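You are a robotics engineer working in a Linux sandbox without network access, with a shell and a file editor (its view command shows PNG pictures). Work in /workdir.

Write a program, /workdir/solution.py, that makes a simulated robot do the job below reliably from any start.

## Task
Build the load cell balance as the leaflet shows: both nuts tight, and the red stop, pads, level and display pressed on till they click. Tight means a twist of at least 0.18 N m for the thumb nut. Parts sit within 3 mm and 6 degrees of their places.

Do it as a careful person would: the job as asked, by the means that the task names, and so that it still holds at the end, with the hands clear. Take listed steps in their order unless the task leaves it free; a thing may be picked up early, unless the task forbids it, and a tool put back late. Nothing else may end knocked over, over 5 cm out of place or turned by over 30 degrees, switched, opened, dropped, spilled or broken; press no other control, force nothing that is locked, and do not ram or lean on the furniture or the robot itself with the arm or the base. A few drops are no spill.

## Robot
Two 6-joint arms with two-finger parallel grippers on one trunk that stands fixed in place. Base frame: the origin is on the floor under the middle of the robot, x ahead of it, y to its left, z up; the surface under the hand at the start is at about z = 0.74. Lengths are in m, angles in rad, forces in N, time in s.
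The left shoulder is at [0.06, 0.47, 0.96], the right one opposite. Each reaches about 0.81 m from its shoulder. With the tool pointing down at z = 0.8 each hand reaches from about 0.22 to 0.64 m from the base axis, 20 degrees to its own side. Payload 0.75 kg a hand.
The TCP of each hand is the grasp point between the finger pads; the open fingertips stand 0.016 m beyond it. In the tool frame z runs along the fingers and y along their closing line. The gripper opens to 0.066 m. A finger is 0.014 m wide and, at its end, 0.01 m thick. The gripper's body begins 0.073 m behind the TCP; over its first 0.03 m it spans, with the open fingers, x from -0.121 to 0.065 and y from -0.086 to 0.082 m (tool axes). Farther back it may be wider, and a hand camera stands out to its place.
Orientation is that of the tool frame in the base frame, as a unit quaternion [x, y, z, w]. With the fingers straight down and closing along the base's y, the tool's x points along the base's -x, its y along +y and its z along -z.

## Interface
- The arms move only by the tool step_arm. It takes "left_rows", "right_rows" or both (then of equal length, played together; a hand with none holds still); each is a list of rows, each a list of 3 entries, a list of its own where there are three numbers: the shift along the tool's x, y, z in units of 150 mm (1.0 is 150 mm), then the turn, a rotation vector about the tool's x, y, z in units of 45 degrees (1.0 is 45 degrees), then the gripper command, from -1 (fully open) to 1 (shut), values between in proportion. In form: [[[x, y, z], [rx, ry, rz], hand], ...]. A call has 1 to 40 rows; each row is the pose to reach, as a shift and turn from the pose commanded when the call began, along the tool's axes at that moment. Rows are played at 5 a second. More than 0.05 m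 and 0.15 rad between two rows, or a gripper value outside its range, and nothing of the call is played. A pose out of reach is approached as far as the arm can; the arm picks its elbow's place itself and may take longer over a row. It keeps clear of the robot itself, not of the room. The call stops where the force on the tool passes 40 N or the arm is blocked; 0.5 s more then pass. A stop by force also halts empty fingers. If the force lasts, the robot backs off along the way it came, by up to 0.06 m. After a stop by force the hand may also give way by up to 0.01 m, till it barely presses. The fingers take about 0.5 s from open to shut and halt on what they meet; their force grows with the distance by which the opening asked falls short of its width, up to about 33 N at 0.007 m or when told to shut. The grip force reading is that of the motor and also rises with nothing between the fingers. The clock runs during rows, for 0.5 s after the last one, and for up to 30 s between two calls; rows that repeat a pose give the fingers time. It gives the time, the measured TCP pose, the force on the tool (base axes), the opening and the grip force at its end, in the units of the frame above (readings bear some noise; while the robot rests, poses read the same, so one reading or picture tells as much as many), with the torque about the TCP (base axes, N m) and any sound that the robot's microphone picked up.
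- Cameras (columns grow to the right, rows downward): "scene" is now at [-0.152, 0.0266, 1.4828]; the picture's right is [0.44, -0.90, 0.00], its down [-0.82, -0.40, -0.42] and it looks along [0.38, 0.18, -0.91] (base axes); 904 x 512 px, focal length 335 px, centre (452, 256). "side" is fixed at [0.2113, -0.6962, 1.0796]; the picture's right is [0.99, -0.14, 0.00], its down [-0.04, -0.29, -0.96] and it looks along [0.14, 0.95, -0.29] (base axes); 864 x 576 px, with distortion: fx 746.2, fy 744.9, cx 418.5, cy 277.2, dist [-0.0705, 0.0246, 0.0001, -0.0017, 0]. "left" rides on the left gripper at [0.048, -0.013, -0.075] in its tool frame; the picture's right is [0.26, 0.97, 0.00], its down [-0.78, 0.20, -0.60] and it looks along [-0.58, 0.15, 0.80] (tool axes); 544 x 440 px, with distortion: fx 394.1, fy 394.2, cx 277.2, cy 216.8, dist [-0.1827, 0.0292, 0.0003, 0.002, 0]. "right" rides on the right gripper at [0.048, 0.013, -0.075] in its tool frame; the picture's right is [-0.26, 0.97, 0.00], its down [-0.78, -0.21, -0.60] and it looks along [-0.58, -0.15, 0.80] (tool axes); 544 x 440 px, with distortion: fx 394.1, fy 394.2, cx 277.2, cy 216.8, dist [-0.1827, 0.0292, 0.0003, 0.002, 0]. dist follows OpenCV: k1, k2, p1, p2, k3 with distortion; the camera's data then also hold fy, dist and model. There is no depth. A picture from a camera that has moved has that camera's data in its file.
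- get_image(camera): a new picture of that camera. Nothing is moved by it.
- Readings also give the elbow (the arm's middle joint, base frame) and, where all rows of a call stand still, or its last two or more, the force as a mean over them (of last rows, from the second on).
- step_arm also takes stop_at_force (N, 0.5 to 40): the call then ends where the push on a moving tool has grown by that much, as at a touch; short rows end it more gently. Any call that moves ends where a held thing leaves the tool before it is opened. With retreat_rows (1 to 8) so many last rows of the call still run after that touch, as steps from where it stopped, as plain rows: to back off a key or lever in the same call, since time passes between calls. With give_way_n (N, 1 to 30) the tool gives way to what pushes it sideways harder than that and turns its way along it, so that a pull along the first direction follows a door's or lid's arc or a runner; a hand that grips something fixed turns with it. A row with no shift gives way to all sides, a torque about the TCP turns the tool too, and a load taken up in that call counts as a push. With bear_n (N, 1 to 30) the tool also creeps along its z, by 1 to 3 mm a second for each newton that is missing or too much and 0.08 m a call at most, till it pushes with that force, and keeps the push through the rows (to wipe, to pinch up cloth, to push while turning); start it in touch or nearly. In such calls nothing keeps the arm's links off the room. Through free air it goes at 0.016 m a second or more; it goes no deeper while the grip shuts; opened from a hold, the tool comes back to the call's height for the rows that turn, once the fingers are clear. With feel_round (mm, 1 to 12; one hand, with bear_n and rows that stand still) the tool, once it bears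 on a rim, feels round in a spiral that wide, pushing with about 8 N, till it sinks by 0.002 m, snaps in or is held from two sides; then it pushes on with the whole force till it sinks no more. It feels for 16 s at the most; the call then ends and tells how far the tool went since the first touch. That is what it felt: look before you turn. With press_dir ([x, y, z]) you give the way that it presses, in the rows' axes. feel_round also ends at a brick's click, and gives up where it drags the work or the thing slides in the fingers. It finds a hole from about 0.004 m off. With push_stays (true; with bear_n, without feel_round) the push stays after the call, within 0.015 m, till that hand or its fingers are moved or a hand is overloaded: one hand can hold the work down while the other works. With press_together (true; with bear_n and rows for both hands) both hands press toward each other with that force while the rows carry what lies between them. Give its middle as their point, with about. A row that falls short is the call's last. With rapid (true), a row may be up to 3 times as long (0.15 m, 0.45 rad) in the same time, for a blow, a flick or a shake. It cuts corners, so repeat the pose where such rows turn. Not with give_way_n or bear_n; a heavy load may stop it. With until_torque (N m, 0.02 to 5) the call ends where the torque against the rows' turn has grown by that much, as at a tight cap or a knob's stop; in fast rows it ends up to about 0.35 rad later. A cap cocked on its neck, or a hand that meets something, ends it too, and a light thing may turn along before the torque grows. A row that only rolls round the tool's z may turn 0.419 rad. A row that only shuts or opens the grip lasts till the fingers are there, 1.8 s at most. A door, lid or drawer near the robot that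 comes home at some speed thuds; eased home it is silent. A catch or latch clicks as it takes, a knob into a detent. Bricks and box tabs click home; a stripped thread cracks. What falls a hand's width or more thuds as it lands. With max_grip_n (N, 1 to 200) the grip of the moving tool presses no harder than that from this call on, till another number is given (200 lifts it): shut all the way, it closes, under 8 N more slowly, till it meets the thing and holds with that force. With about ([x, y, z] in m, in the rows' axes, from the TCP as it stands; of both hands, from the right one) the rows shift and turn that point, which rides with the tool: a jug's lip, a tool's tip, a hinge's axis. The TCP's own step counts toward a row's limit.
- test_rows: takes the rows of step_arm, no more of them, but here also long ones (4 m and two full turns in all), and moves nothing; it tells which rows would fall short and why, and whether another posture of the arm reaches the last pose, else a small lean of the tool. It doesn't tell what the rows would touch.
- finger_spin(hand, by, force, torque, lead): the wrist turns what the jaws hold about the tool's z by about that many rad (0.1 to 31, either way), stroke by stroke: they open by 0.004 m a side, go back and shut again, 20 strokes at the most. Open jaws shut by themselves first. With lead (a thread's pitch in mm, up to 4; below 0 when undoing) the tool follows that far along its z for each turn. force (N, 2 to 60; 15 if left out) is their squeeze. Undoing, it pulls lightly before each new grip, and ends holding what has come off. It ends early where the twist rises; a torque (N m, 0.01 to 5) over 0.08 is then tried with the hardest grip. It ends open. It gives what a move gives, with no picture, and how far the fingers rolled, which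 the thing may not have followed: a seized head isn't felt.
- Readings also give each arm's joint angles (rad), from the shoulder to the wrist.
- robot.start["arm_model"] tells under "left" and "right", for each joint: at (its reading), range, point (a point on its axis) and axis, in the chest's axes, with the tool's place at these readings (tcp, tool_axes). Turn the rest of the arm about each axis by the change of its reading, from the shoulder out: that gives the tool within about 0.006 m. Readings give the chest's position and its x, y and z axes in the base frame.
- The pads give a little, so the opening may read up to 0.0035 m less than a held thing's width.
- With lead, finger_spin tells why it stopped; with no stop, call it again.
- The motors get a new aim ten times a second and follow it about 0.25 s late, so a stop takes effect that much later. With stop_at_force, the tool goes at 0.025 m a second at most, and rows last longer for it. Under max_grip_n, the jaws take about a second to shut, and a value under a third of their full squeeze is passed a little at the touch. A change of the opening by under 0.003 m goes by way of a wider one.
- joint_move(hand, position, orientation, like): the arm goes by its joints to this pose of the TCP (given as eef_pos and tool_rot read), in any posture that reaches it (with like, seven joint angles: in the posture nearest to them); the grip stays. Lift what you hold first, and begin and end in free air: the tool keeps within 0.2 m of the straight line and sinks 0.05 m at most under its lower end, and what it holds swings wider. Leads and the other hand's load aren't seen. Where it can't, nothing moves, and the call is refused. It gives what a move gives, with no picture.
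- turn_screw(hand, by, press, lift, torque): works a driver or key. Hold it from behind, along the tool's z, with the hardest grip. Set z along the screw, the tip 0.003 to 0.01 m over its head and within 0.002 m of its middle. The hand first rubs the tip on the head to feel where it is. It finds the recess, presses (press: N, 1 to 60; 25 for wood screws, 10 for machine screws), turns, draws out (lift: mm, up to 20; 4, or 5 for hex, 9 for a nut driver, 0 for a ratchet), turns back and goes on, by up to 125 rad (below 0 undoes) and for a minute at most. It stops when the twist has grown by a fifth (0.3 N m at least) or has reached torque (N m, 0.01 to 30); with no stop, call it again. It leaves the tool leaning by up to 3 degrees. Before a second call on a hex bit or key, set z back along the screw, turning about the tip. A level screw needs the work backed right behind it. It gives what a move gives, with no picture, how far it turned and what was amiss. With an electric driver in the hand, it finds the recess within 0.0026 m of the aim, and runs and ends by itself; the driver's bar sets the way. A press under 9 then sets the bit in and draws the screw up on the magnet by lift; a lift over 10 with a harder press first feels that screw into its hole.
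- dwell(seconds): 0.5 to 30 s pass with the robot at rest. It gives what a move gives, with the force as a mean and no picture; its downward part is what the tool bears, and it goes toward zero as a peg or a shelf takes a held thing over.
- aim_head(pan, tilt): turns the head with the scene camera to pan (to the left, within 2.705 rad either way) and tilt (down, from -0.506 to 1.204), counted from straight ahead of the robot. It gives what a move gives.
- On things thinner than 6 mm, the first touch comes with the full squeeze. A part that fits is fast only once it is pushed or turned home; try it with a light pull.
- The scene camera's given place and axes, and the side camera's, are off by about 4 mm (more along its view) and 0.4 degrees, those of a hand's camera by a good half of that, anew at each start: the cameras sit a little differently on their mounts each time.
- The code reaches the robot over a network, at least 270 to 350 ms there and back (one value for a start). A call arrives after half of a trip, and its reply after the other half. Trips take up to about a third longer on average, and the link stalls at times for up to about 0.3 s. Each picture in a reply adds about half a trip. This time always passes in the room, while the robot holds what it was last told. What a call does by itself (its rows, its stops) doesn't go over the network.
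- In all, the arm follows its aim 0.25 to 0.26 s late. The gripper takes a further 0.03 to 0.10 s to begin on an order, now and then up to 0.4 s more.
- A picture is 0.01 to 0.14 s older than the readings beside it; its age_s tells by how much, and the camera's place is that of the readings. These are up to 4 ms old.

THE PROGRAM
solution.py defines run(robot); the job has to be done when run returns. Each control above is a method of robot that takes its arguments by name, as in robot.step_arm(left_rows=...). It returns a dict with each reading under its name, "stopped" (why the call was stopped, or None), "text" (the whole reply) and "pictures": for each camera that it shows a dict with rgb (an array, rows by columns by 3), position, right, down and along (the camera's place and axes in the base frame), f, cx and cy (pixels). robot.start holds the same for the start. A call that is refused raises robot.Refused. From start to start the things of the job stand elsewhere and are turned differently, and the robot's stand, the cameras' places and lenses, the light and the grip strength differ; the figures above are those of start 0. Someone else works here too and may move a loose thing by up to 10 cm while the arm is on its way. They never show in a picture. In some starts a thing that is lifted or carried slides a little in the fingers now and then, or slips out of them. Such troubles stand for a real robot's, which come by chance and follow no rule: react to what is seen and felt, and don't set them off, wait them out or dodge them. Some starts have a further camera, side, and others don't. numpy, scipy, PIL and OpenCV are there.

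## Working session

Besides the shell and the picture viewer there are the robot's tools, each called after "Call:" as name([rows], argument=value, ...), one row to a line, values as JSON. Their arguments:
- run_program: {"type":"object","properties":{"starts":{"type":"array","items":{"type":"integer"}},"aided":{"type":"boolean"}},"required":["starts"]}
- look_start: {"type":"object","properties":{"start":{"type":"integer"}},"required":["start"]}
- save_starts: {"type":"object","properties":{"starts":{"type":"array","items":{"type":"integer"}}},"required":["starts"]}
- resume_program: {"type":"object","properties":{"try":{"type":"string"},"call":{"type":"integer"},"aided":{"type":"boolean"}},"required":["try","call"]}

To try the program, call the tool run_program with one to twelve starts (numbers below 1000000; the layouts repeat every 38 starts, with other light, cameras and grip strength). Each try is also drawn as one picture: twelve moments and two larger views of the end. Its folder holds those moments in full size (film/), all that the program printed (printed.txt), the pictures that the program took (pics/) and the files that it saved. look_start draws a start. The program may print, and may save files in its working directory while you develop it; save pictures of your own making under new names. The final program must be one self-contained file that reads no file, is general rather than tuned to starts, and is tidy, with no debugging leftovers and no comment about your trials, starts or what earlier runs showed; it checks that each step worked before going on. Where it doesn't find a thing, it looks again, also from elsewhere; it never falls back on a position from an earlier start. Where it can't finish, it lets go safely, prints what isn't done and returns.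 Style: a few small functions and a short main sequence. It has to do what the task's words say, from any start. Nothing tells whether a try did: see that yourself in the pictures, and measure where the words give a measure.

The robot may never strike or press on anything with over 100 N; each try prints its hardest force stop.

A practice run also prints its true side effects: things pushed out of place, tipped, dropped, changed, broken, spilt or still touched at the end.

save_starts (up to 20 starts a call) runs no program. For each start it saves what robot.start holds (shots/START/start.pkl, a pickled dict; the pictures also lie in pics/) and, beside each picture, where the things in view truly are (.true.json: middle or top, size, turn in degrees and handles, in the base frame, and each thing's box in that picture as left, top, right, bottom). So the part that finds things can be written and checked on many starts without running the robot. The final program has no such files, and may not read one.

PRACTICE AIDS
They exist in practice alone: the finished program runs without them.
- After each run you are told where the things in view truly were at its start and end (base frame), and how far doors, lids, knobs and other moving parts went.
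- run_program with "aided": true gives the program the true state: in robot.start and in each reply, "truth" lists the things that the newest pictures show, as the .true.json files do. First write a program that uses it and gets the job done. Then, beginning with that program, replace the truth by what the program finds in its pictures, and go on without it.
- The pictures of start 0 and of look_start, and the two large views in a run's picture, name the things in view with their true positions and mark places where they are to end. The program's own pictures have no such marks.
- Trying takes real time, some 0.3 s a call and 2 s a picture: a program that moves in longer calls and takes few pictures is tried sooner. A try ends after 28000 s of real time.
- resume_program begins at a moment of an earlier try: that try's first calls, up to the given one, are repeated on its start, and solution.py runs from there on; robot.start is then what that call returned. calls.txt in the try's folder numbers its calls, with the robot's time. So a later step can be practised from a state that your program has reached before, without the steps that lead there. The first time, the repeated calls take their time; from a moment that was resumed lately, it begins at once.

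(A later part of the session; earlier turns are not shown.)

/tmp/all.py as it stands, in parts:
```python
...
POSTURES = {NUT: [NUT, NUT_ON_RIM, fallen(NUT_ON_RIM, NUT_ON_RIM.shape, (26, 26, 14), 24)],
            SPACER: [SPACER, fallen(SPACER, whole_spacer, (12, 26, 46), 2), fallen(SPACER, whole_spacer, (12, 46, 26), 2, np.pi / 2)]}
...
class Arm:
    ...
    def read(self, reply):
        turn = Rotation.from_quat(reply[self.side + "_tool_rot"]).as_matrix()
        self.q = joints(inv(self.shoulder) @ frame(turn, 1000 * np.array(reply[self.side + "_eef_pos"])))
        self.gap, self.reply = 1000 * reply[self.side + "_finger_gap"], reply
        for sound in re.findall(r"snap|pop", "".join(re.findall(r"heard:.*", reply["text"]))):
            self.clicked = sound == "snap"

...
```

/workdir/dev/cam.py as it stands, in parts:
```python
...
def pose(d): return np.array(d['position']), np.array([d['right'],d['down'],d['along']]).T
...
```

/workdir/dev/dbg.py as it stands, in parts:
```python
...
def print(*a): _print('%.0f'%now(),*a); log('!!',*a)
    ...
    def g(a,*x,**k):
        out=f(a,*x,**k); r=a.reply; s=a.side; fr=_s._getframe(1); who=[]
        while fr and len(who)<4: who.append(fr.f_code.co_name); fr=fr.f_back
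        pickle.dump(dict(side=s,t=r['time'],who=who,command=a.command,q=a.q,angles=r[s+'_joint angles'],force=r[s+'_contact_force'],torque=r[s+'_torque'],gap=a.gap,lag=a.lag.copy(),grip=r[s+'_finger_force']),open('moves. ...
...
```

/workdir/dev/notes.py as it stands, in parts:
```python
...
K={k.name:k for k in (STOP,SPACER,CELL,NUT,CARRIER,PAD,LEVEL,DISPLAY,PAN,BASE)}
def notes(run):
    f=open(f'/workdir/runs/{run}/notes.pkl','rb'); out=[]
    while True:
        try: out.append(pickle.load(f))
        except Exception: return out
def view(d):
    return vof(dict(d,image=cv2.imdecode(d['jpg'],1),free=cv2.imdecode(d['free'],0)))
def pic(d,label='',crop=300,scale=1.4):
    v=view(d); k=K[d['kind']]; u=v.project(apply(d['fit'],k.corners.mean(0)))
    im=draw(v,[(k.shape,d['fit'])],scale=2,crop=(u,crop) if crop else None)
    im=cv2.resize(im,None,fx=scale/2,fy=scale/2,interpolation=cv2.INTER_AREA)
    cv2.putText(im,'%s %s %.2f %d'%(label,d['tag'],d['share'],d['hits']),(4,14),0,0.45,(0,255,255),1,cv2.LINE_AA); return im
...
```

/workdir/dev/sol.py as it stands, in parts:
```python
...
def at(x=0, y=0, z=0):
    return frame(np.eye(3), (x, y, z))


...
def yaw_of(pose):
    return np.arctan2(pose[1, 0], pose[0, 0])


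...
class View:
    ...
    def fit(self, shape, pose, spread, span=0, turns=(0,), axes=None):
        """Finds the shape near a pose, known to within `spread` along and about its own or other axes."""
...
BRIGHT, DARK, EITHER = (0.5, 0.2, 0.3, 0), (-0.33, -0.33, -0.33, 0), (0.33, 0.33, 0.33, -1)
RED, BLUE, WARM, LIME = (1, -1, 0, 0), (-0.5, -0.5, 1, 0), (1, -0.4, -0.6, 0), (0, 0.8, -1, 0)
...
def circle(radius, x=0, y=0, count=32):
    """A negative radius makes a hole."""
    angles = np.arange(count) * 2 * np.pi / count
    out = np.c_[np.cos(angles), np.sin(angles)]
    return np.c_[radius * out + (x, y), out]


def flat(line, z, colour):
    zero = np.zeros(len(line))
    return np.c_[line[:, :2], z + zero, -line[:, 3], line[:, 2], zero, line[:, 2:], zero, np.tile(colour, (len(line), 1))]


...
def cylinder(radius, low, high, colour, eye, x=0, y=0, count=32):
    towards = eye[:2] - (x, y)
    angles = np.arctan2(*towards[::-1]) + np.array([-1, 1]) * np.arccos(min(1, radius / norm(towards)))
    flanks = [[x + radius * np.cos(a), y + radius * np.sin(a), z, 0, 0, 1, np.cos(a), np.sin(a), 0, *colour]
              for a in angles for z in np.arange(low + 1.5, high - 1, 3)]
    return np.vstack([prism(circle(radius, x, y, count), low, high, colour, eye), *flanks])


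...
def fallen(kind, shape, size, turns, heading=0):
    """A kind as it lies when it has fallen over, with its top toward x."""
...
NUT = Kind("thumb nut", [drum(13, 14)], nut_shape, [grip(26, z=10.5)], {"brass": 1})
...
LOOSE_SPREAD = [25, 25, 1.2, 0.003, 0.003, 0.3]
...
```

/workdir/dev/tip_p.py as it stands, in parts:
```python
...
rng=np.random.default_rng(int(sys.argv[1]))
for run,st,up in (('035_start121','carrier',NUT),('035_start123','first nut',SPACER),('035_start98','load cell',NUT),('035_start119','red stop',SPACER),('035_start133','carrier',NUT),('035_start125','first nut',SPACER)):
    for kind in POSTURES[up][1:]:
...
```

Call:
run_program(starts=[146,150,157], aided=true)

```text
start 146: the program ran to its end; ended at 882 s after 328 calls; force stops 0; side effects: none; picture: runs/036_start146/film.png
truly, at the start (base frame, m): blue spacer middle [0.33, 0.188, 0.746], turned 10.0 degrees; bar load cell middle [0.402, 0.295, 0.765], turned -165.0 degrees; blue spacer middle [0.571, 0.005, 0.746], turned -144.0 degrees; pan carrier middle [0.354, -0.191, 0.748], turned -72.0 degrees; round pan middle [0.528, -0.242, 0.753], turned -12.0 degrees; overload stop middle [0.525, 0.121, 0.746], turned -83.0 degrees; thumb nut middle [0.287, 0.279, 0.747], turned -3.0 degrees; thumb nut middle [0.633, 0.162, 0.747], turned 79.0 degrees; bubble level middle [0.506, 0.404, 0.748], turned 91.0 degrees; display module middle [0.545, -0.085, 0.751], turned -90.0 degrees; pan pad middle [0.287, 0.041, 0.749], turned 165.0 degrees; pan pad middle [0.488, 0.201, 0.749], turned -172.0 degrees; pan pad middle [0.617, 0.216, 0.749], turned 97.0 degrees; pan pad middle [0.626, 0.018, 0.749], turned -176.0 degrees; balance base middle [0.415, 0.03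, 0.768], turned -90.0 degrees; blue weight case middle [0.35, 0.48, 0.748], turned -84.0 degrees
truly, at the end (base frame, m): blue spacer middle [0.437, 0.113, 0.76], turned 90.0 degrees; bar load cell middle [0.437, 0.059, 0.791], turned -90.0 degrees; blue spacer middle [0.625, 0.064, 0.753], turned 30.0 degrees; pan carrier middle [0.354, -0.191, 0.748], turned -72.0 degrees; round pan middle [0.528, -0.242, 0.753], turned -12.0 degrees; overload stop middle [0.437, 0.007, 0.76], turned -99.0 degrees; thumb nut middle [0.355, 0.19, 0.753], turned -60.0 degrees; thumb nut middle [0.562, 0.09, 0.753], turned -180.0 degrees; bubble level middle [0.506, 0.404, 0.748], turned 91.0 degrees; display module middle [0.545, -0.085, 0.751], turned -90.0 degrees; pan pad middle [0.287, 0.041, 0.749], turned 165.0 degrees; pan pad middle [0.488, 0.201, 0.749], turned -172.0 degrees; pan pad middle [0.617, 0.216, 0.749], turned 97.0 degrees; pan pad middle [0.626, 0.018, 0.749], turned -176.0 degrees; blue weight case middle [0.35, 0.48, 0.748], turned -84.0 degrees; green tipped slug middle [0.355, -0.41, 0.76], turned 0.0 degrees
568 first nut: the thumb nut is not where it seemed to be
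608 first nut: the thumb nut is not where it seemed to be
645 first nut: the thumb nut is not where it seemed to be
684 first nut: the thumb nut is not where it seemed to be
724 first nut: the thumb nut is not where it seemed to be
761 first nut: the thumb nut is not where it seemed to be
798 first nut: the thumb nut is not where it seemed to be
834 first nut: the thumb nut is not where it seemed to be
872 first nut: the thumb nut is not where it seemed to be
882 left ['first nut', 'second spacer', 'carrier', 'second nut', 'pad 1', 'pad 2', 'pad 3', 'pad 4', 'level', 'display', 'pan']

start 150: the program ran to its end; ended at 977 s after 343 calls; force stops 0; side effects: none; picture: runs/036_start150/film.png
truly, at the start (base frame, m): blue spacer middle [0.467, 0.334, 0.746], turned -10.0 degrees; bar load cell middle [0.55, 0.247, 0.765], turned -85.0 degrees; blue spacer middle [0.595, 0.457, 0.746], turned -123.0 degrees; pan carrier middle [0.37, -0.222, 0.748], turned 36.0 degrees; round pan middle [0.559, -0.164, 0.753], turned -22.0 degrees; overload stop middle [0.36, 0.372, 0.746], turned 84.0 degrees; thumb nut middle [0.617, 0.323, 0.747], turned -130.0 degrees; thumb nut middle [0.371, 0.278, 0.747], turned 37.0 degrees; bubble level middle [0.445, 0.259, 0.748], turned -126.0 degrees; display module middle [0.571, 0.107, 0.751], turned -59.0 degrees; pan pad middle [0.648, 0.101, 0.749], turned -70.0 degrees; pan pad middle [0.294, 0.126, 0.749], turned -50.0 degrees; pan pad middle [0.615, 0.17, 0.749], turned 43.0 degrees; pan pad middle [0.364, -0.088, 0.749], turned -118.0 degrees; red weight tin middle [0.445, 0.535, 0.748], turned -102.0 degrees; balance base middle [0.415, 0.08, 0.768], turned -90.0 degrees
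truly, at the end (base frame, m): blue spacer middle [0.477, -0.081, 0.763], turned -121.0 degrees; bar load cell middle [0.437, 0.11, 0.791], turned -90.0 degrees; blue spacer middle [0.437, 0.163, 0.76], turned 90.0 degrees; pan carrier middle [0.37, -0.222, 0.748], turned 36.0 degrees; round pan middle [0.559, -0.164, 0.753], turned -22.0 degrees; overload stop middle [0.437, 0.057, 0.76], turned 54.0 degrees; thumb nut middle [0.396, 0.245, 0.753], turned -32.0 degrees; thumb nut middle [0.341, 0.242, 0.753], turned -30.0 degrees; bubble level middle [0.445, 0.259, 0.748], turned -126.0 degrees; display module middle [0.571, 0.107, 0.751], turned -59.0 degrees; pan pad middle [0.648, 0.101, 0.749], turned -70.0 degrees; pan pad middle [0.294, 0.126, 0.749], turned -50.0 degrees; pan pad middle [0.615, 0.17, 0.749], turned 43.0 degrees; pan pad middle [0.364, -0.088, 0.749], turned -118.0 degrees; check weight body middle [0.435, -0.51, 0.788], turned -90.0 degrees; blue weight case middle [0.35, 0.53, 0.748], turned -84.0 degrees
658 first nut: the thumb nut is not where it seemed to be
686 first nut: the thumb nut is not where it seemed to be
738 first nut: the thumb nut is not where it seemed to be
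773 first nut: the thumb nut is not where it seemed to be
809 first nut: the thumb nut is not where it seemed to be
841 first nut: the thumb nut is not where it seemed to be
881 first nut: the thumb nut is not where it seemed to be
925 first nut: the thumb nut is not where it seemed to be
967 first nut: the thumb nut is not where it seemed to be
977 left ['first nut', 'second spacer', 'carrier', 'second nut', 'pad 1', 'pad 2', 'pad 3', 'pad 4', 'level', 'display', 'pan']

start 157: the program ran to its end; ended at 791 s after 281 calls; force stops 0; side effects: none; picture: runs/036_start157/film.png
truly, at the start (base frame, m): blue spacer middle [0.619, 0.302, 0.746], turned 37.0 degrees; bar load cell middle [0.32, 0.325, 0.765], turned -123.0 degrees; blue spacer middle [0.496, 0.229, 0.746], turned -35.0 degrees; pan carrier middle [0.366, -0.19, 0.748], turned 172.0 degrees; round pan middle [0.537, -0.249, 0.753], turned 160.0 degrees; overload stop middle [0.533, 0.308, 0.746], turned -27.0 degrees; thumb nut middle [0.624, 0.114, 0.747], turned 50.0 degrees; thumb nut middle [0.405, 0.29, 0.747], turned -8.0 degrees; bubble level middle [0.555, 0.021, 0.748], turned -14.0 degrees; display module middle [0.556, -0.056, 0.751], turned 15.0 degrees; pan pad middle [0.447, 0.43, 0.749], turned 39.0 degrees; pan pad middle [0.628, -0.035, 0.749], turned -25.0 degrees; pan pad middle [0.471, -0.129, 0.749], turned -27.0 degrees; pan pad middle [0.573, 0.129, 0.749], turned 49.0 degrees; balance base middle [0.415, 0.03, 0.768], turned -90.0 degrees; green tipped slug middle [0.355, -0.41, 0.76], turned 0.0 degrees
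truly, at the end (base frame, m): blue spacer middle [0.437, 0.113, 0.76], turned 90.0 degrees; bar load cell middle [0.437, 0.06, 0.791], turned -90.0 degrees; blue spacer middle [0.594, 0.049, 0.763], turned 119.0 degrees; pan carrier middle [0.366, -0.19, 0.748], turned 172.0 degrees; round pan middle [0.537, -0.249, 0.753], turned 160.0 degrees; overload stop middle [0.437, 0.007, 0.76], turned -57.0 degrees; thumb nut middle [0.475, 0.191, 0.753], turned 179.0 degrees; thumb nut middle [0.538, 0.183, 0.753], turned 0.0 degrees; bubble level middle [0.555, 0.021, 0.748], turned -14.0 degrees; display module middle [0.556, -0.056, 0.751], turned 15.0 degrees; pan pad middle [0.447, 0.43, 0.749], turned 39.0 degrees; pan pad middle [0.628, -0.035, 0.749], turned -25.0 degrees; pan pad middle [0.471, -0.129, 0.749], turned -27.0 degrees; pan pad middle [0.573, 0.129, 0.749], turned 49.0 degrees; green tipped slug middle [0.355, -0.41, 0.76], turned 0.0 degrees; blue weight case middle [0.35, 0.48, 0.748], turned -84.0 degrees
537 first nut: the thumb nut is not where it seemed to be
572 first nut: the thumb nut is not where it seemed to be
613 first nut: the thumb nut is not where it seemed to be
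639 first nut: the thumb nut is not where it seemed to be
668 first nut: the thumb nut is not where it seemed to be
697 first nut: the thumb nut is not where it seemed to be
726 first nut: the thumb nut is not where it seemed to be
753 first nut: the thumb nut is not where it seemed to be
780 first nut: the thumb nut is not where it seemed to be
791 left ['first nut', 'second spacer', 'carrier', 'second nut', 'pad 1', 'pad 2', 'pad 3', 'pad 4', 'level', 'display', 'pan']
```

```bash
cd /workdir; grep -v "found [^t]\|plate\|lower\|lined\|calib" runs/036_start146/log.txt | cut -c1-120 | sed -n '1,200p' | awk '/TIP thumb/{f=1} f' | head -90
```

```text
  TIP thumb nut left -35.0 26 [645. 166. 740.]
  [22] sight 0.80 66 [-6.8 -1.8 -0.3] [-0.  0. -0.]
  [23] sight 0.83 67 [ 0.4 -0.2 -0.4] [ 0.  0. -0.]
  over [  1.56  -0.19 -28.4 ]
  grip 24.3 26 [-0.22  0.13  0.37]
  [24] held 0.72 38 [ 0.3 -1.   0.3] [-2.  1. -0.]
  TIP thumb nut left -35.0 26 [297. 286. 740.]
  [25] sight 0.81 67 [-4.7 -3.1 -0.5] [-0.  0. -0.]
  [26] sight 0.83 67 [-0.   0.1 -0.4] [-0. -0. -0.]
  over [ -1.68   0.45 -24.1 ]
  grip 24.8 26 [-0.28  0.62 -1.12]
  [27] held 0.80 45 [1.3 0.3 0.2] [ 2. -5. -1.]
cannot tip
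  found thumb nut 0.81 [357. 193. 740.] 30
  found thumb nut 0.61 [561.  91. 740.] 90
TIPPED
  [28] tipped 0.50 1 [0. 0. 0.] [ 0.  0. -0.]
  red stop red stop [16.64 16.64 12.  ] left 15 0 16 [534. 124.]
  [29] sight 0.97 37 [-3.9 -1.  -0.7] [-0. -0. -0.]
  [30] sight 1.00 38 [ 0.  -0.2 -0.3] [-0.  0. -0.]
  over [  1.54  -0.31 -27.25]
  grip 15.0 16 [0.28 0.06 0.77]
  [31] held 1.00 18 [ 0.9 -0.1  0.6] [ 0. -2.  0.]
  [32] held 0.94 17 [ 0.1  0.  -0. ] [-0. -0.  0.]
  [34] held 1.00 19 [ 0.1  0.  -0.2] [0. 0. 0.]
    ['heard: snap']
  [37] built 1.00 38 [-0.4  0.1 -0.5] [-0. -0. -0.]
kept red stop t=354.3 cpu 41
  first spacer spacer [46. 26. 12.] right 2 0 46 [ 438. -134.]
  [38] sight 0.74 53 [-16.4  10.1   0.1] [  -1.    0. 1375.]
  first spacer spacer [12. 26. 46.] right 2 0 26 [ 420. -128.]
  [39] sight 1.00 72 [-0.1 -0.   0.2] [-0.  1.  1.]
  [40] sight 1.00 72 [ 0.  -0.2  0.3] [-0.  2. -0.]
  over [ -1.27   0.41 -25.97]
  grip 25.7 26 [0.96 0.23 1.71]
  [41] held 1.00 43 [-0.5  0.1 -0.8] [ 2.  4. -2.]
  staging [349.02  13.28 754.  ]
  first spacer spacer [12. 26. 46.] left -35 0 26 [349.  13.]
  [42] sight 0.94 68 [-0.3  1.1 -1.1] [ 1. -0. -1.]
  [43] sight 0.93 67 [ 0.6 -0.3  1.2] [ 0. -0. -4.]
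  over [ -1.38   0.92 -24.59]
  grip 25.9 26 [-1.96  2.37  2.49]
  [44] held 0.43 15 [-0.6  0.   0.3] [ 1. -2.  4.]
  staging [612. 136. 740.]
  first spacer spacer [46. 26. 12.] left 25 0 26 [612. 136.]
  [45] sight 0.91 104 [3.2 2.1 0.2] [ 0.  1. -5.]
  [46] sight 0.88 100 [0.1 0.3 0. ] [ 0.  1. -1.]
  over [  1.45  -0.08 -25.04]
  grip 25.4 26 [ 1.41 -0.49  0.21]
  [47] held 0.77 63 [ 0.4 -0.3 -0.2] [-4.  7. -0.]
  [48] held 0.78 64 [ 0.2  0.  -0.2] [-1. -1. -0.]
  [50] held 0.78 64 [ 0. -0. -0.] [ 0. -0.  0.]
  [53] built 0.78 89 [-0.8  0.6  0. ] [-0.  1. -3.]
kept first spacer t=497.9 cpu 61
  load cell load cell [152.  28.  51.] left 0 0 28 [411. 301.]
  [54] sight 1.00 187 [-3.9 -1.1 -0.2] [   -1.     0. -3100.]
  load cell load cell [152.  28.  51.] left 0 0 28 [407. 299.]
  [55] sight 0.98 174 [-0.2 -0.  -0.1] [-0. -1.  0.]
  [56] sight 0.79 129 [-0.4  0.2 -0. ] [-0. -0.  0.]
  over [ -0.91  -1.04 -27.96]
  grip 27.8 28 [-1.66 -1.33 -1.02]
  [57] held 0.89 127 [-0.3  0.5 -0.4] [-20.  -7.  -4.]
  [58] held 0.78 113 [-0.4 -0.2 -0.3] [-5.  1. -1.]
  [60] held 0.79 114 [ 0.  -0.2 -0.1] [-6.  0.  0.]
  [63] built 0.75 122 [ 0.7  0.6 -0.4] [0. 0. 6.]
kept load cell t=558.4 cpu 67
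  first nut thumb nut [27.04 27.04 14.  ] left 0 0 26 [357. 193.]
  [64] sight 0.21 18 [ 7.6 -3.  -0.2] [-0. -0. -0.]
!! first nut: the thumb nut is not where it seemed to be
  found thumb nut 0.61 [576.  94. 740.] 0
  found thumb nut 0.49 [366. 196. 740.] 0
  first nut thumb nut [27.04 27.04 14.  ] left 0 0 26 [366. 196.]
  [65] sight 0.89 62 [-6.2 -2.8  0.2] [ -0.   0. 519.]
  first nut thumb nut [14. 26. 26.] left -35 0 26 [360. 193.]
  [66] sight 0.83 58 [0.3 0.  0.4] [ 0. -0.  4.]
  [67] sight 0.51 36 [-0.3  0.3  0.1] [-0. -0.  0.]
!! first nut: the thumb nut is not where it seemed to be
  found thumb nut 0.59 [576.  94. 740.] 0
  found thumb nut 0.47 [366. 196. 740.] 0
  first nut thumb nut [27.04 27.04 14.  ] left 0 0 26 [366. 196.]
  [68] sight 0.87 61 [-6.5 -2.7  0.3] [ -0.   0. 519.]
  first nut thumb nut [14. 26. 26.] left -35 0 26 [360. 193.]
  [69] sight 0.84 59 [ 0.6 -0.1  0.4] [-0. -0. -3.]
  [70] sight 0.50 35 [-0.2 -0.2 -0.1] [ 0. -0.  4.]
!! first nut: the thumb nut is not where it seemed to be
  found thumb nut 0.57 [576.  94. 740.] 0
  found thumb nut 0.51 [366. 196. 740.] 0
  first nut thumb nut [27.04 27.04 14.  ] left 0 0 26 [366. 196.]
  [71] sight 0.86 60 [-6.5 -2.9  0.2] [ -0.   0. 520.]
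  first nut thumb nut [14. 26. 26.] left -35 0 26 [359. 193.]
```

```bash
cd /workdir; python3 - <<'EOF'
import re
s=open('dev/notes.py').read()
s=s.replace("v=view(d); k=K[d['kind']];","v=view(d); k=kind_of(d);").replace("def pic(","def kind_of(d):\n    k=K[d['kind']]\n    return next((p for p in POSTURES.get(k,[]) if 'size' in d and np.allclose(np.ptp(p.corners,axis=0),d['size'])),k)\ndef pic(")
open('dev/notes.py','w').write(s)
EOF
for s in 150 157; do awk '/kept load cell/{f=1} f' runs/036_start$s/log.txt | grep "sight\|first nut thumb" | cut -c1-80 | head -14; done; dev/py dev/notes.py 230 36/146:43,44,64,65,66,67
```

```text
  first nut thumb nut [27.04 27.04 14.  ] left 0 0 26 [336. 241.]
  [64] sight 0.23 19 [ 7.2 -2.9 -0.3] [-0. -0. -0.]
  first nut thumb nut [27.04 27.04 14.  ] left 0 0 26 [342. 244.]
  [65] sight 0.25 21 [-0.1  1.7 -0.3] [-0.  0. -0.]
  first nut thumb nut [27.04 27.04 14.  ] left 0 0 26 [399. 241.]
  [66] sight 0.76 53 [ 0.5  6.2 -0.1] [ -0.  -0. -26.]
  first nut thumb nut [14. 26. 26.] left -35 0 26 [394. 245.]
  [67] sight 0.67 47 [0.7 0.3 0.2] [ 0. -0. -8.]
  [68] sight 0.53 37 [0.2 0.2 0.1] [-0. -0. 23.]
  first nut thumb nut [27.04 27.04 14.  ] left 0 0 26 [399. 247.]
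  [69] sight 0.76 65 [-4.8 -1.2  0.7] [  -0.    0. 1030.]
  first nut thumb nut [14. 26. 26.] left -35 0 26 [394. 246.]
  [70] sight 0.64 45 [-0.4  0.1 -0.3] [ -0.  -0. -43.]
  [71] sight 0.49 34 [ 0.   0.  -0.1] [  0.  -0. -12.]
  first nut thumb nut [27.04 27.04 14.  ] left 0 0 26 [543. 178.]
  [58] sight 0.81 57 [ 1.  -1.5 -0. ] [ 0.  0. -1.]
  first nut thumb nut [27.04 27.04 14.  ] left 0 0 26 [483. 187.]
  [59] sight 0.73 51 [ 0.   2.7 -0.1] [-0. -0. -7.]
  first nut thumb nut [14. 26. 26.] left -35 0 26 [480. 187.]
  [60] sight 0.66 46 [ 0.3  0.1 -0.2] [  0.  -0. -25.]
  [61] sight 0.43 30 [-0.6 -0.1 -0.1] [-0. -0. 24.]
  first nut thumb nut [27.04 27.04 14.  ] left 0 0 26 [486. 190.]
  [62] sight 0.74 52 [-5.6 -3.   0.3] [   0.   -0. 1564.]
  first nut thumb nut [27.04 27.04 14.  ] left 0 0 26 [552. 184.]
  [63] sight 0.36 30 [-6.6 -1.5 -0.3] [-0.  0. -0.]
  first nut thumb nut [27.04 27.04 14.  ] left 0 0 26 [489. 190.]
  [64] sight 0.83 58 [-8.5 -3.   0.1] [   0.   -0. 1562.]
  first nut thumb nut [14. 26. 26.] left -35 0 26 [480. 187.]
```

View /tmp/n.png

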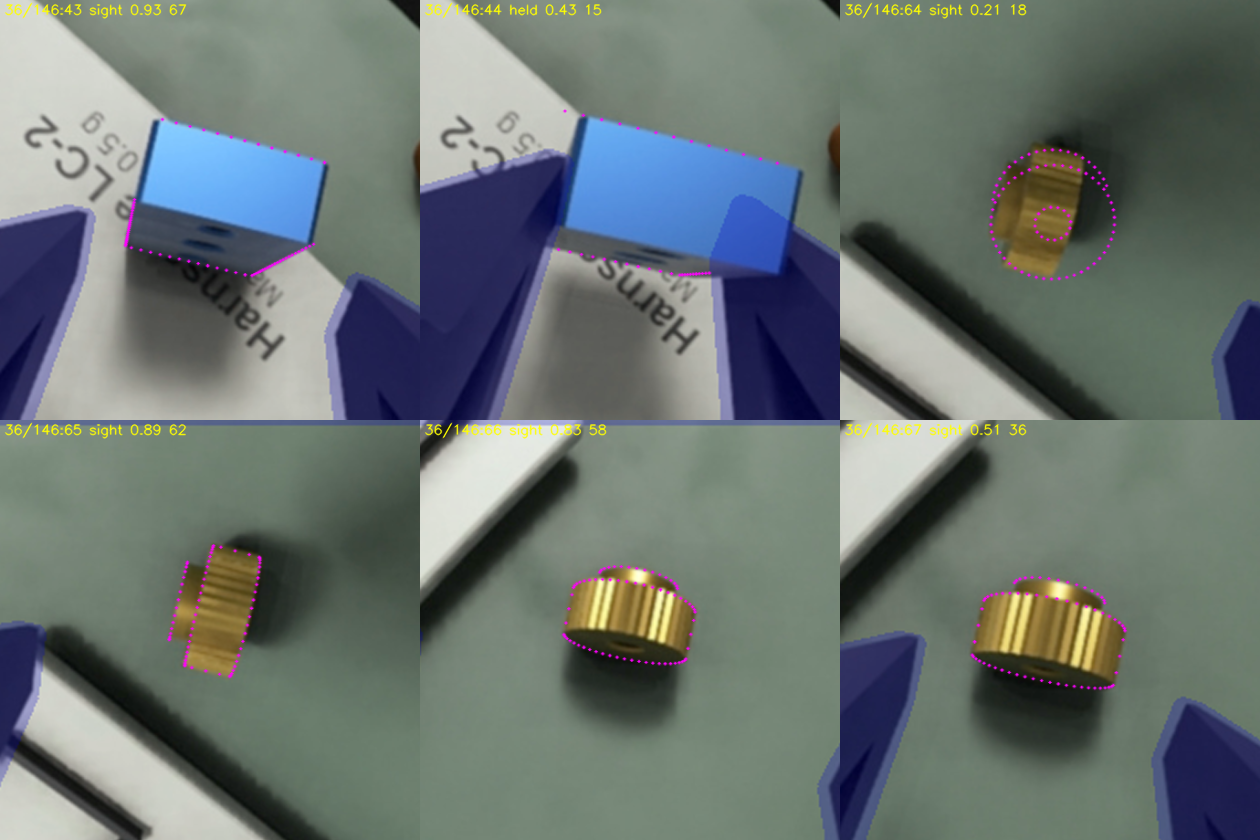

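```bash
cd /workdir; cat > dev/tip_v2.py <<'EOF'
from notes import *
import sol
def mk(colour,cut,bosscol,top=None):
    def whole(eye):
        boss=flat(circle(8.2),0,bosscol)
        clear=norm(boss[:,:2]+(eye-boss[:,:3])[:,:2]*4.4/max(eye[2],1),axis=1)>13
        rim=cylinder(12.75,4.4,14,colour,eye,count=48)
        if top is not None: rim[rim[:,2]==14,9:]=top
        return np.vstack([rim,boss[clear&((boss[:,6:8]@eye[:2]>0)|(eye[2]<0))]])
    r=fallen(NUT,whole,(14,26,26),1); return r,fallen(r,r.shape,(26,26,14),24)
V={'old':mk(WARM,0,EITHER),'dark':mk((1,-.4,-.6,-.5),0,EITHER),'bright':mk((1,-.4,-.6,.5),0,EITHER),'either':mk(EITHER,0,EITHER),'topE':mk((1,-.4,-.6,.5),0,EITHER,EITHER),'topD':mk((1,-.4,-.6,.5),0,EITHER,(1,-.4,-.6,-1))}
D=[]
for s in (146,150,157):
    N=notes('036_start%d'%s); i0=[d['tag'] for d in N].index('tipped')
    D+=[(s,i,d) for i,d in enumerate(N) if i>i0 and d['tag']=='sight' and d['kind']=='thumb nut'][:9]
N=notes('035_start121'); D+=[(121,i,N[i]) for i in (105,106,107,108,110,111,112,102,103)]
print(list(V))
for s,i,d in D:
    v=view(d); row=[]
    for n,(r,o) in V.items():
        p=at(*d['prior'][:3,3])
        f=max((v.fit(r.shape,p@h,LOOSE_SPREAD,60) for h in r.headings),key=lambda f:f.share); g=v.fit(o.shape,p,LOOSE_SPREAD,60)
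        row.append('%.2f(%4.0f)/%.2f'%(f.share,np.degrees(yaw_of(f.pose)),g.share))
    print(s,i,'%.2f'%d['share'],*row,flush=True)
EOF
timeout 560 dev/py dev/tip_v2.py
```

```text
['old', 'dark', 'bright', 'either', 'topE', 'topD']
146 64 0.21 0.62(  30)/0.33 0.63(  30)/0.34 0.64(  30)/0.34 0.67(  30)/0.20 0.57(-151)/0.36 0.66(-151)/0.35
146 65 0.89 0.86(  30)/0.38 0.87(  30)/0.36 0.86(  30)/0.38 0.84(  30)/0.38 0.84(  30)/0.44 0.86(  30)/0.44
146 66 0.83 0.87(  31)/0.48 0.90(  30)/0.51 0.87(  30)/0.48 0.86(  30)/0.64 0.89(  30)/0.53 0.91(  30)/0.52
146 67 0.51 0.59(  30)/0.45 0.67(  30)/0.38 0.64(  30)/0.44 0.70(  30)/0.56 0.71(  30)/0.55 0.61(  30)/0.55
146 68 0.87 0.83(  30)/0.34 0.83(  30)/0.35 0.87(  30)/0.34 0.83(  30)/0.36 0.86(  30)/0.36 0.85(  30)/0.34
146 69 0.84 0.71(  29)/0.48 0.87(  30)/0.49 0.81(  30)/0.48 0.77(  30)/0.63 0.86(  30)/0.55 0.90(  30)/0.52
146 70 0.50 0.57(  29)/0.44 0.73(  30)/0.48 0.60(  30)/0.43 0.67(  30)/0.60 0.74(  30)/0.55 0.77(  30)/0.53
146 71 0.86 0.87(  30)/0.37 0.87(  30)/0.34 0.87(  30)/0.35 0.76(  30)/0.42 0.80(  30)/0.38 0.87(  30)/0.37
146 72 0.77 0.83(  29)/0.43 0.90(  30)/0.49 0.80(  30)/0.44 0.81(  30)/0.64 0.87(  30)/0.49 0.89(  30)/0.49
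150 64 0.23 0.61(  60)/0.34 0.61(  60)/0.31 0.57(  60)/0.27 0.59(  59)/0.30 0.63(  59)/0.40 0.57(  60)/0.34
150 65 0.25 0.57(  60)/0.38 0.59(  60)/0.40 0.57(  60)/0.37 0.56(  59)/0.37 0.57(  60)/0.35 0.56(  60)/0.40
150 66 0.76 0.77(  59)/0.50 0.80(  58)/0.51 0.79(  58)/0.48 0.59(  -9)/0.41 0.79(  58)/0.53 0.81(  58)/0.53
150 67 0.67 0.74(  58)/0.41 0.76(  58)/0.40 0.83(  59)/0.44 0.79(  57)/0.41 0.83(  57)/0.49 0.76(  58)/0.38
150 68 0.53 0.53(  60)/0.43 0.60(  57)/0.40 0.66(  59)/0.37 0.61(  59)/0.50 0.76(  58)/0.45 0.60(  58)/0.45
150 69 0.76 0.77(  58)/0.36 0.77(  58)/0.33 0.80(  58)/0.36 0.64(  90)/0.50 0.74(-121)/0.22 0.80(  58)/0.24
150 70 0.64 0.66(  58)/0.44 0.81(  58)/0.45 0.59(  59)/0.44 0.73(  58)/0.44 0.79(  57)/0.45 0.79(  57)/0.44
150 71 0.49 0.38(-121)/0.42 0.71(  58)/0.44 0.51(  59)/0.34 0.63(  59)/0.35 0.73(  58)/0.48 0.71(  58)/0.47
150 72 0.74 0.80(-121)/0.30 0.80(-121)/0.28 0.83(-121)/0.30 0.66(-121)/0.41 0.73(  58)/0.24 0.78(  59)/0.23
157 58 0.81 0.81(  90)/0.37 0.86(  90)/0.38 0.84(  90)/0.40 0.73(  90)/0.45 0.83(  90)/0.36 0.83(  90)/0.37
157 59 0.73 0.71(  89)/0.36 0.76(  90)/0.40 0.74(  91)/0.37 0.53(  11)/0.48 0.74(  90)/0.44 0.81(  90)/0.40
157 60 0.66 0.67(  90)/0.37 0.77(  89)/0.48 0.79(  90)/0.45 0.67( -91)/0.52 0.94(  89)/0.51 0.87(  89)/0.55
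157 61 0.43 0.47(  93)/0.28 0.59(  89)/0.40 0.67(  90)/0.36 0.76(  89)/0.43 0.89(  89)/0.44 0.64(  89)/0.49
157 62 0.74 0.70(  91)/0.37 0.73(  90)/0.45 0.83(  91)/0.37 0.53(  28)/0.42 0.81(  89)/0.47 0.80(  90)/0.47
157 63 0.36 0.42(-104)/0.41 0.44( -23)/0.44 0.45( -86)/0.37 0.53( 120)/0.45 0.67(  90)/0.48 0.56(  89)/0.51
157 64 0.83 0.73(  89)/0.30 0.79(  88)/0.48 0.76(  90)/0.42 0.57(  89)/0.41 0.73(  89)/0.48 0.76(  88)/0.47
157 65 0.61 0.63(  87)/0.35 0.76(  89)/0.43 0.79(  89)/0.37 0.59( 150)/0.41 0.90(  89)/0.49 0.83(  89)/0.49
157 66 0.41 0.43( -87)/0.38 0.64(  89)/0.45 0.66(  90)/0.38 0.79(  89)/0.48 0.87(  89)/0.49 0.73(  88)/0.50
121 105 0.28 0.39(-132)/0.31 0.51(-132)/0.34 0.46(-132)/0.30 0.55(-131)/0.26 0.46( 127)/0.31 0.48(-133)/0.31
121 106 0.48 0.37(-145)/0.92 0.44(-145)/0.94 0.48( 180)/0.94 0.53(-116)/0.98 0.43(-155)/0.98 0.46(-144)/0.95
121 107 0.38 0.34(-124)/0.93 0.40( -88)/0.94 0.36( -88)/0.94 0.43( -66)/0.99 0.40(  86)/0.98 0.37( -88)/0.97
121 108 0.28 0.39(-102)/0.28 0.46(-128)/0.30 0.40(-128)/0.28 0.47( 176)/0.30 0.42(-128)/0.33 0.43(-128)/0.34
121 110 0.24 0.40( -96)/0.21 0.44( -58)/0.30 0.54( -96)/0.22 0.53( 102)/0.45 0.48(-129)/0.42 0.49( -39)/0.26
121 111 0.34 0.29(   2)/0.33 0.34( -21)/0.27 0.31(   2)/0.26 0.44(-127)/0.36 0.31( 176)/0.40 0.39(-107)/0.29
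121 112 0.29 0.46( 176)/0.36 0.48( 174)/0.35 0.43( 173)/0.37 0.56( 129)/0.40 0.50( 156)/0.34 0.46( 175)/0.41
121 102 0.87 0.37(-146)/0.47 0.34( 176)/0.47 0.38(  90)/0.47 0.39(  90)/0.34 0.38(  90)/0.30 0.38(  90)/0.53
121 103 0.89 0.42(-117)/0.53 0.38(-117)/0.53 0.42(-117)/0.53 0.41(-116)/0.33 0.38(-117)/0.60 0.41(-117)/0.60
```

```bash
cd /workdir; python3 - <<'EOF'
s=open('dev/tip_v2.py').read()
a=s.index('def mk'); b=s.index('D=[]')
s=s[:a]+'''def mk(colour,top,bosscol):
    def whole(eye):
        boss=flat(circle(8.2),0,bosscol)
        beside=norm((boss[:,:3]+(eye-boss[:,:3])*4.4/eye[2])[:,:2],axis=1)>13
        boss[~beside,9:]=EITHER
        rim=cylinder(12.75,4.4,14,colour,eye,count=48)
        rim[rim[:,2]==14,9:]=top
        return np.vstack([rim,boss[np.where(beside,(boss[:,6:8]@eye[:2]>8)==(eye[2]>0),eye[2]<0)]])
    r=fallen(NUT,whole,(14,26,26),1); return r,fallen(r,r.shape,(26,26,14),24)
B=(1,-.4,-.6,.5); Dk=(1,-.4,-.6,-1)
V={'a':mk(B,Dk,WARM),'b':mk(B,Dk,B),'c':mk(B,EITHER,B),'d':mk(B,(1,-.4,-.6,-.5),B)}
'''+s[b:]
s=s.replace("f=max((v.fit(r.shape,p@h,LOOSE_SPREAD,60) for h in r.headings),key=lambda f:f.share)","F=[v.fit(r.shape,p@h,LOOSE_SPREAD,60) for h in r.headings]; f=max(F,key=lambda f:f.share); w=max([x.share for x in F if x.pose[:3,0]@f.pose[:3,0]<0])")
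s=s.replace("'%.2f(%4.0f)/%.2f'%(f.share,np.degrees(yaw_of(f.pose)),g.share)","'%.2f(%4.0f) %.2f /%.2f |'%(f.share,np.degrees(yaw_of(f.pose)),w,g.share)")
open('dev/tip_v3.py','w').write(s)
EOF
timeout 560 dev/py dev/tip_v3.py
```

```text
['a', 'b', 'c', 'd']
146 64 0.21 0.68(  31) 0.61 /0.35 | 0.68(  31) 0.61 /0.35 | 0.68(  31) 0.61 /0.36 | 0.68(  31) 0.51 /0.35 |
146 65 0.89 0.94(  30) 0.74 /0.44 | 0.94(  30) 0.74 /0.44 | 0.90(  30) 0.72 /0.44 | 0.94(  30) 0.74 /0.38 |
146 66 0.83 0.83(  30) 0.40 /0.52 | 0.86(  30) 0.38 /0.52 | 0.81(  30) 0.43 /0.53 | 0.83(  30) 0.38 /0.49 |
146 67 0.51 0.61(  30) 0.44 /0.55 | 0.63(  30) 0.43 /0.55 | 0.70(  30) 0.39 /0.55 | 0.61(  30) 0.46 /0.44 |
146 68 0.87 0.93(  30) 0.72 /0.34 | 0.93(  30) 0.72 /0.34 | 0.90(  30) 0.74 /0.36 | 0.93(  30) 0.71 /0.35 |
146 69 0.84 0.83(  30) 0.44 /0.52 | 0.86(  30) 0.44 /0.52 | 0.84(  30) 0.66 /0.55 | 0.86(  30) 0.44 /0.49 |
146 70 0.50 0.74(  30) 0.49 /0.53 | 0.73(  30) 0.63 /0.53 | 0.80(  30) 0.57 /0.55 | 0.76(  30) 0.63 /0.47 |
146 71 0.86 0.91(  30) 0.74 /0.37 | 0.91(  30) 0.74 /0.37 | 0.84(  30) 0.72 /0.38 | 0.91(  30) 0.72 /0.35 |
146 72 0.77 0.84(  30) 0.43 /0.49 | 0.84(  30) 0.44 /0.49 | 0.84(  30) 0.67 /0.49 | 0.86(  30) 0.47 /0.45 |
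150 64 0.23 0.68(  60) 0.56 /0.34 | 0.68(  60) 0.58 /0.34 | 0.71(  59) 0.51 /0.40 | 0.68(  60) 0.56 /0.29 |
150 65 0.25 0.70(  60) 0.56 /0.40 | 0.61(  60) 0.56 /0.40 | 0.70(  61) 0.49 /0.35 | 0.61(  60) 0.54 /0.38 |
150 66 0.76 0.80(  58) 0.42 /0.53 | 0.81(  58) 0.55 /0.53 | 0.75(  58) 0.59 /0.53 | 0.80(  58) 0.43 /0.50 |
150 67 0.67 0.73(  58) 0.41 /0.38 | 0.71(  58) 0.42 /0.38 | 0.76(  58) 0.47 /0.49 | 0.74(  58) 0.35 /0.47 |
150 68 0.53 0.57(  57) 0.34 /0.45 | 0.59(  57) 0.34 /0.45 | 0.70(  58) 0.51 /0.45 | 0.61(  58) 0.34 /0.40 |
150 69 0.76 0.75(  58) 0.65 /0.24 | 0.75(  58) 0.67 /0.24 | 0.72(  59) 0.71 /0.22 | 0.75(  58) 0.65 /0.36 |
150 70 0.64 0.70(  59) 0.46 /0.44 | 0.74(  59) 0.50 /0.44 | 0.70(  57) 0.46 /0.45 | 0.74(  59) 0.43 /0.47 |
150 71 0.49 0.54(  57) 0.37 /0.47 | 0.57(  58) 0.38 /0.47 | 0.69(  58) 0.51 /0.48 | 0.56(  57) 0.30 /0.37 |
150 72 0.74 0.78(  59) 0.67 /0.23 | 0.78(  59) 0.64 /0.23 | 0.71(  58) 0.65 /0.24 | 0.78(  59) 0.70 /0.30 |
157 58 0.81 0.86(  90) 0.73 /0.37 | 0.84(  90) 0.73 /0.37 | 0.86(  90) 0.72 /0.36 | 0.84(  90) 0.73 /0.42 |
157 59 0.73 0.83(  90) 0.45 /0.40 | 0.87(  90) 0.39 /0.40 | 0.80(  89) 0.40 /0.44 | 0.89(  90) 0.38 /0.43 |
157 60 0.66 0.80(  89) 0.35 /0.55 | 0.83(  89) 0.40 /0.55 | 0.86(  89) 0.60 /0.51 | 0.81(  89) 0.42 /0.52 |
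157 61 0.43 0.60(  89) 0.41 /0.49 | 0.66(  89) 0.34 /0.49 | 0.87(  89) 0.57 /0.44 | 0.66(  89) 0.37 /0.44 |
157 62 0.74 0.86(  90) 0.46 /0.47 | 0.90(  90) 0.45 /0.47 | 0.86(  89) 0.58 /0.47 | 0.89(  90) 0.44 /0.43 |
157 63 0.36 0.64(  89) 0.44 /0.51 | 0.67(  89) 0.42 /0.51 | 0.77(  90) 0.43 /0.48 | 0.67(  89) 0.39 /0.47 |
157 64 0.83 0.80(  88) 0.44 /0.47 | 0.86(  88) 0.46 /0.47 | 0.78(  89) 0.56 /0.48 | 0.87(  88) 0.42 /0.43 |
157 65 0.61 0.77(  89) 0.38 /0.49 | 0.79(  89) 0.44 /0.49 | 0.84(  89) 0.61 /0.49 | 0.80(  89) 0.36 /0.48 |
157 66 0.41 0.62(  89) 0.35 /0.50 | 0.68(  89) 0.39 /0.50 | 0.90(  89) 0.55 /0.49 | 0.68(  89) 0.39 /0.51 |
121 105 0.28 0.41(-143) 0.37 /0.31 | 0.46(-133) 0.43 /0.31 | 0.49(-132) 0.42 /0.31 | 0.36(  47) 0.35 /0.31 |
121 106 0.48 0.38(-153) 0.37 /0.95 | 0.38(-153) 0.37 /0.95 | 0.48(-156) 0.42 /0.98 | 0.40( -90) 0.37 /0.93 |
121 107 0.38 0.42( -88) 0.30 /0.97 | 0.42( -88) 0.30 /0.97 | 0.40(-113) 0.35 /0.98 | 0.39(-148) 0.36 /0.94 |
121 108 0.28 0.40(-128) 0.34 /0.34 | 0.39( -97) 0.39 /0.34 | 0.42( 174) 0.36 /0.33 | 0.38( -97) 0.34 /0.29 |
121 110 0.24 0.44( -39) 0.43 /0.29 | 0.47( -35) 0.45 /0.34 | 0.47( -35) 0.44 /0.41 | 0.41(-179) 0.37 /0.28 |
121 111 0.34 0.33(  58) 0.30 /0.18 | 0.30( -31) 0.30 /0.25 | 0.31( 176) 0.31 /0.26 | 0.29( -30) 0.25 /0.29 |
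121 112 0.29 0.46( 175) 0.42 /0.43 | 0.46( 175) 0.45 /0.43 | 0.50( 156) 0.45 /0.36 | 0.44( 177) 0.41 /0.34 |
121 102 0.87 0.41(-119) 0.34 /0.53 | 0.39(-119) 0.34 /0.53 | 0.46( -97) 0.32 /0.30 | 0.43(-144) 0.33 /0.47 |
121 103 0.89 0.41(-144) 0.34 /0.60 | 0.41(-144) 0.34 /0.60 | 0.41(-117) 0.34 /0.60 | 0.44(-117) 0.35 /0.53 |
```

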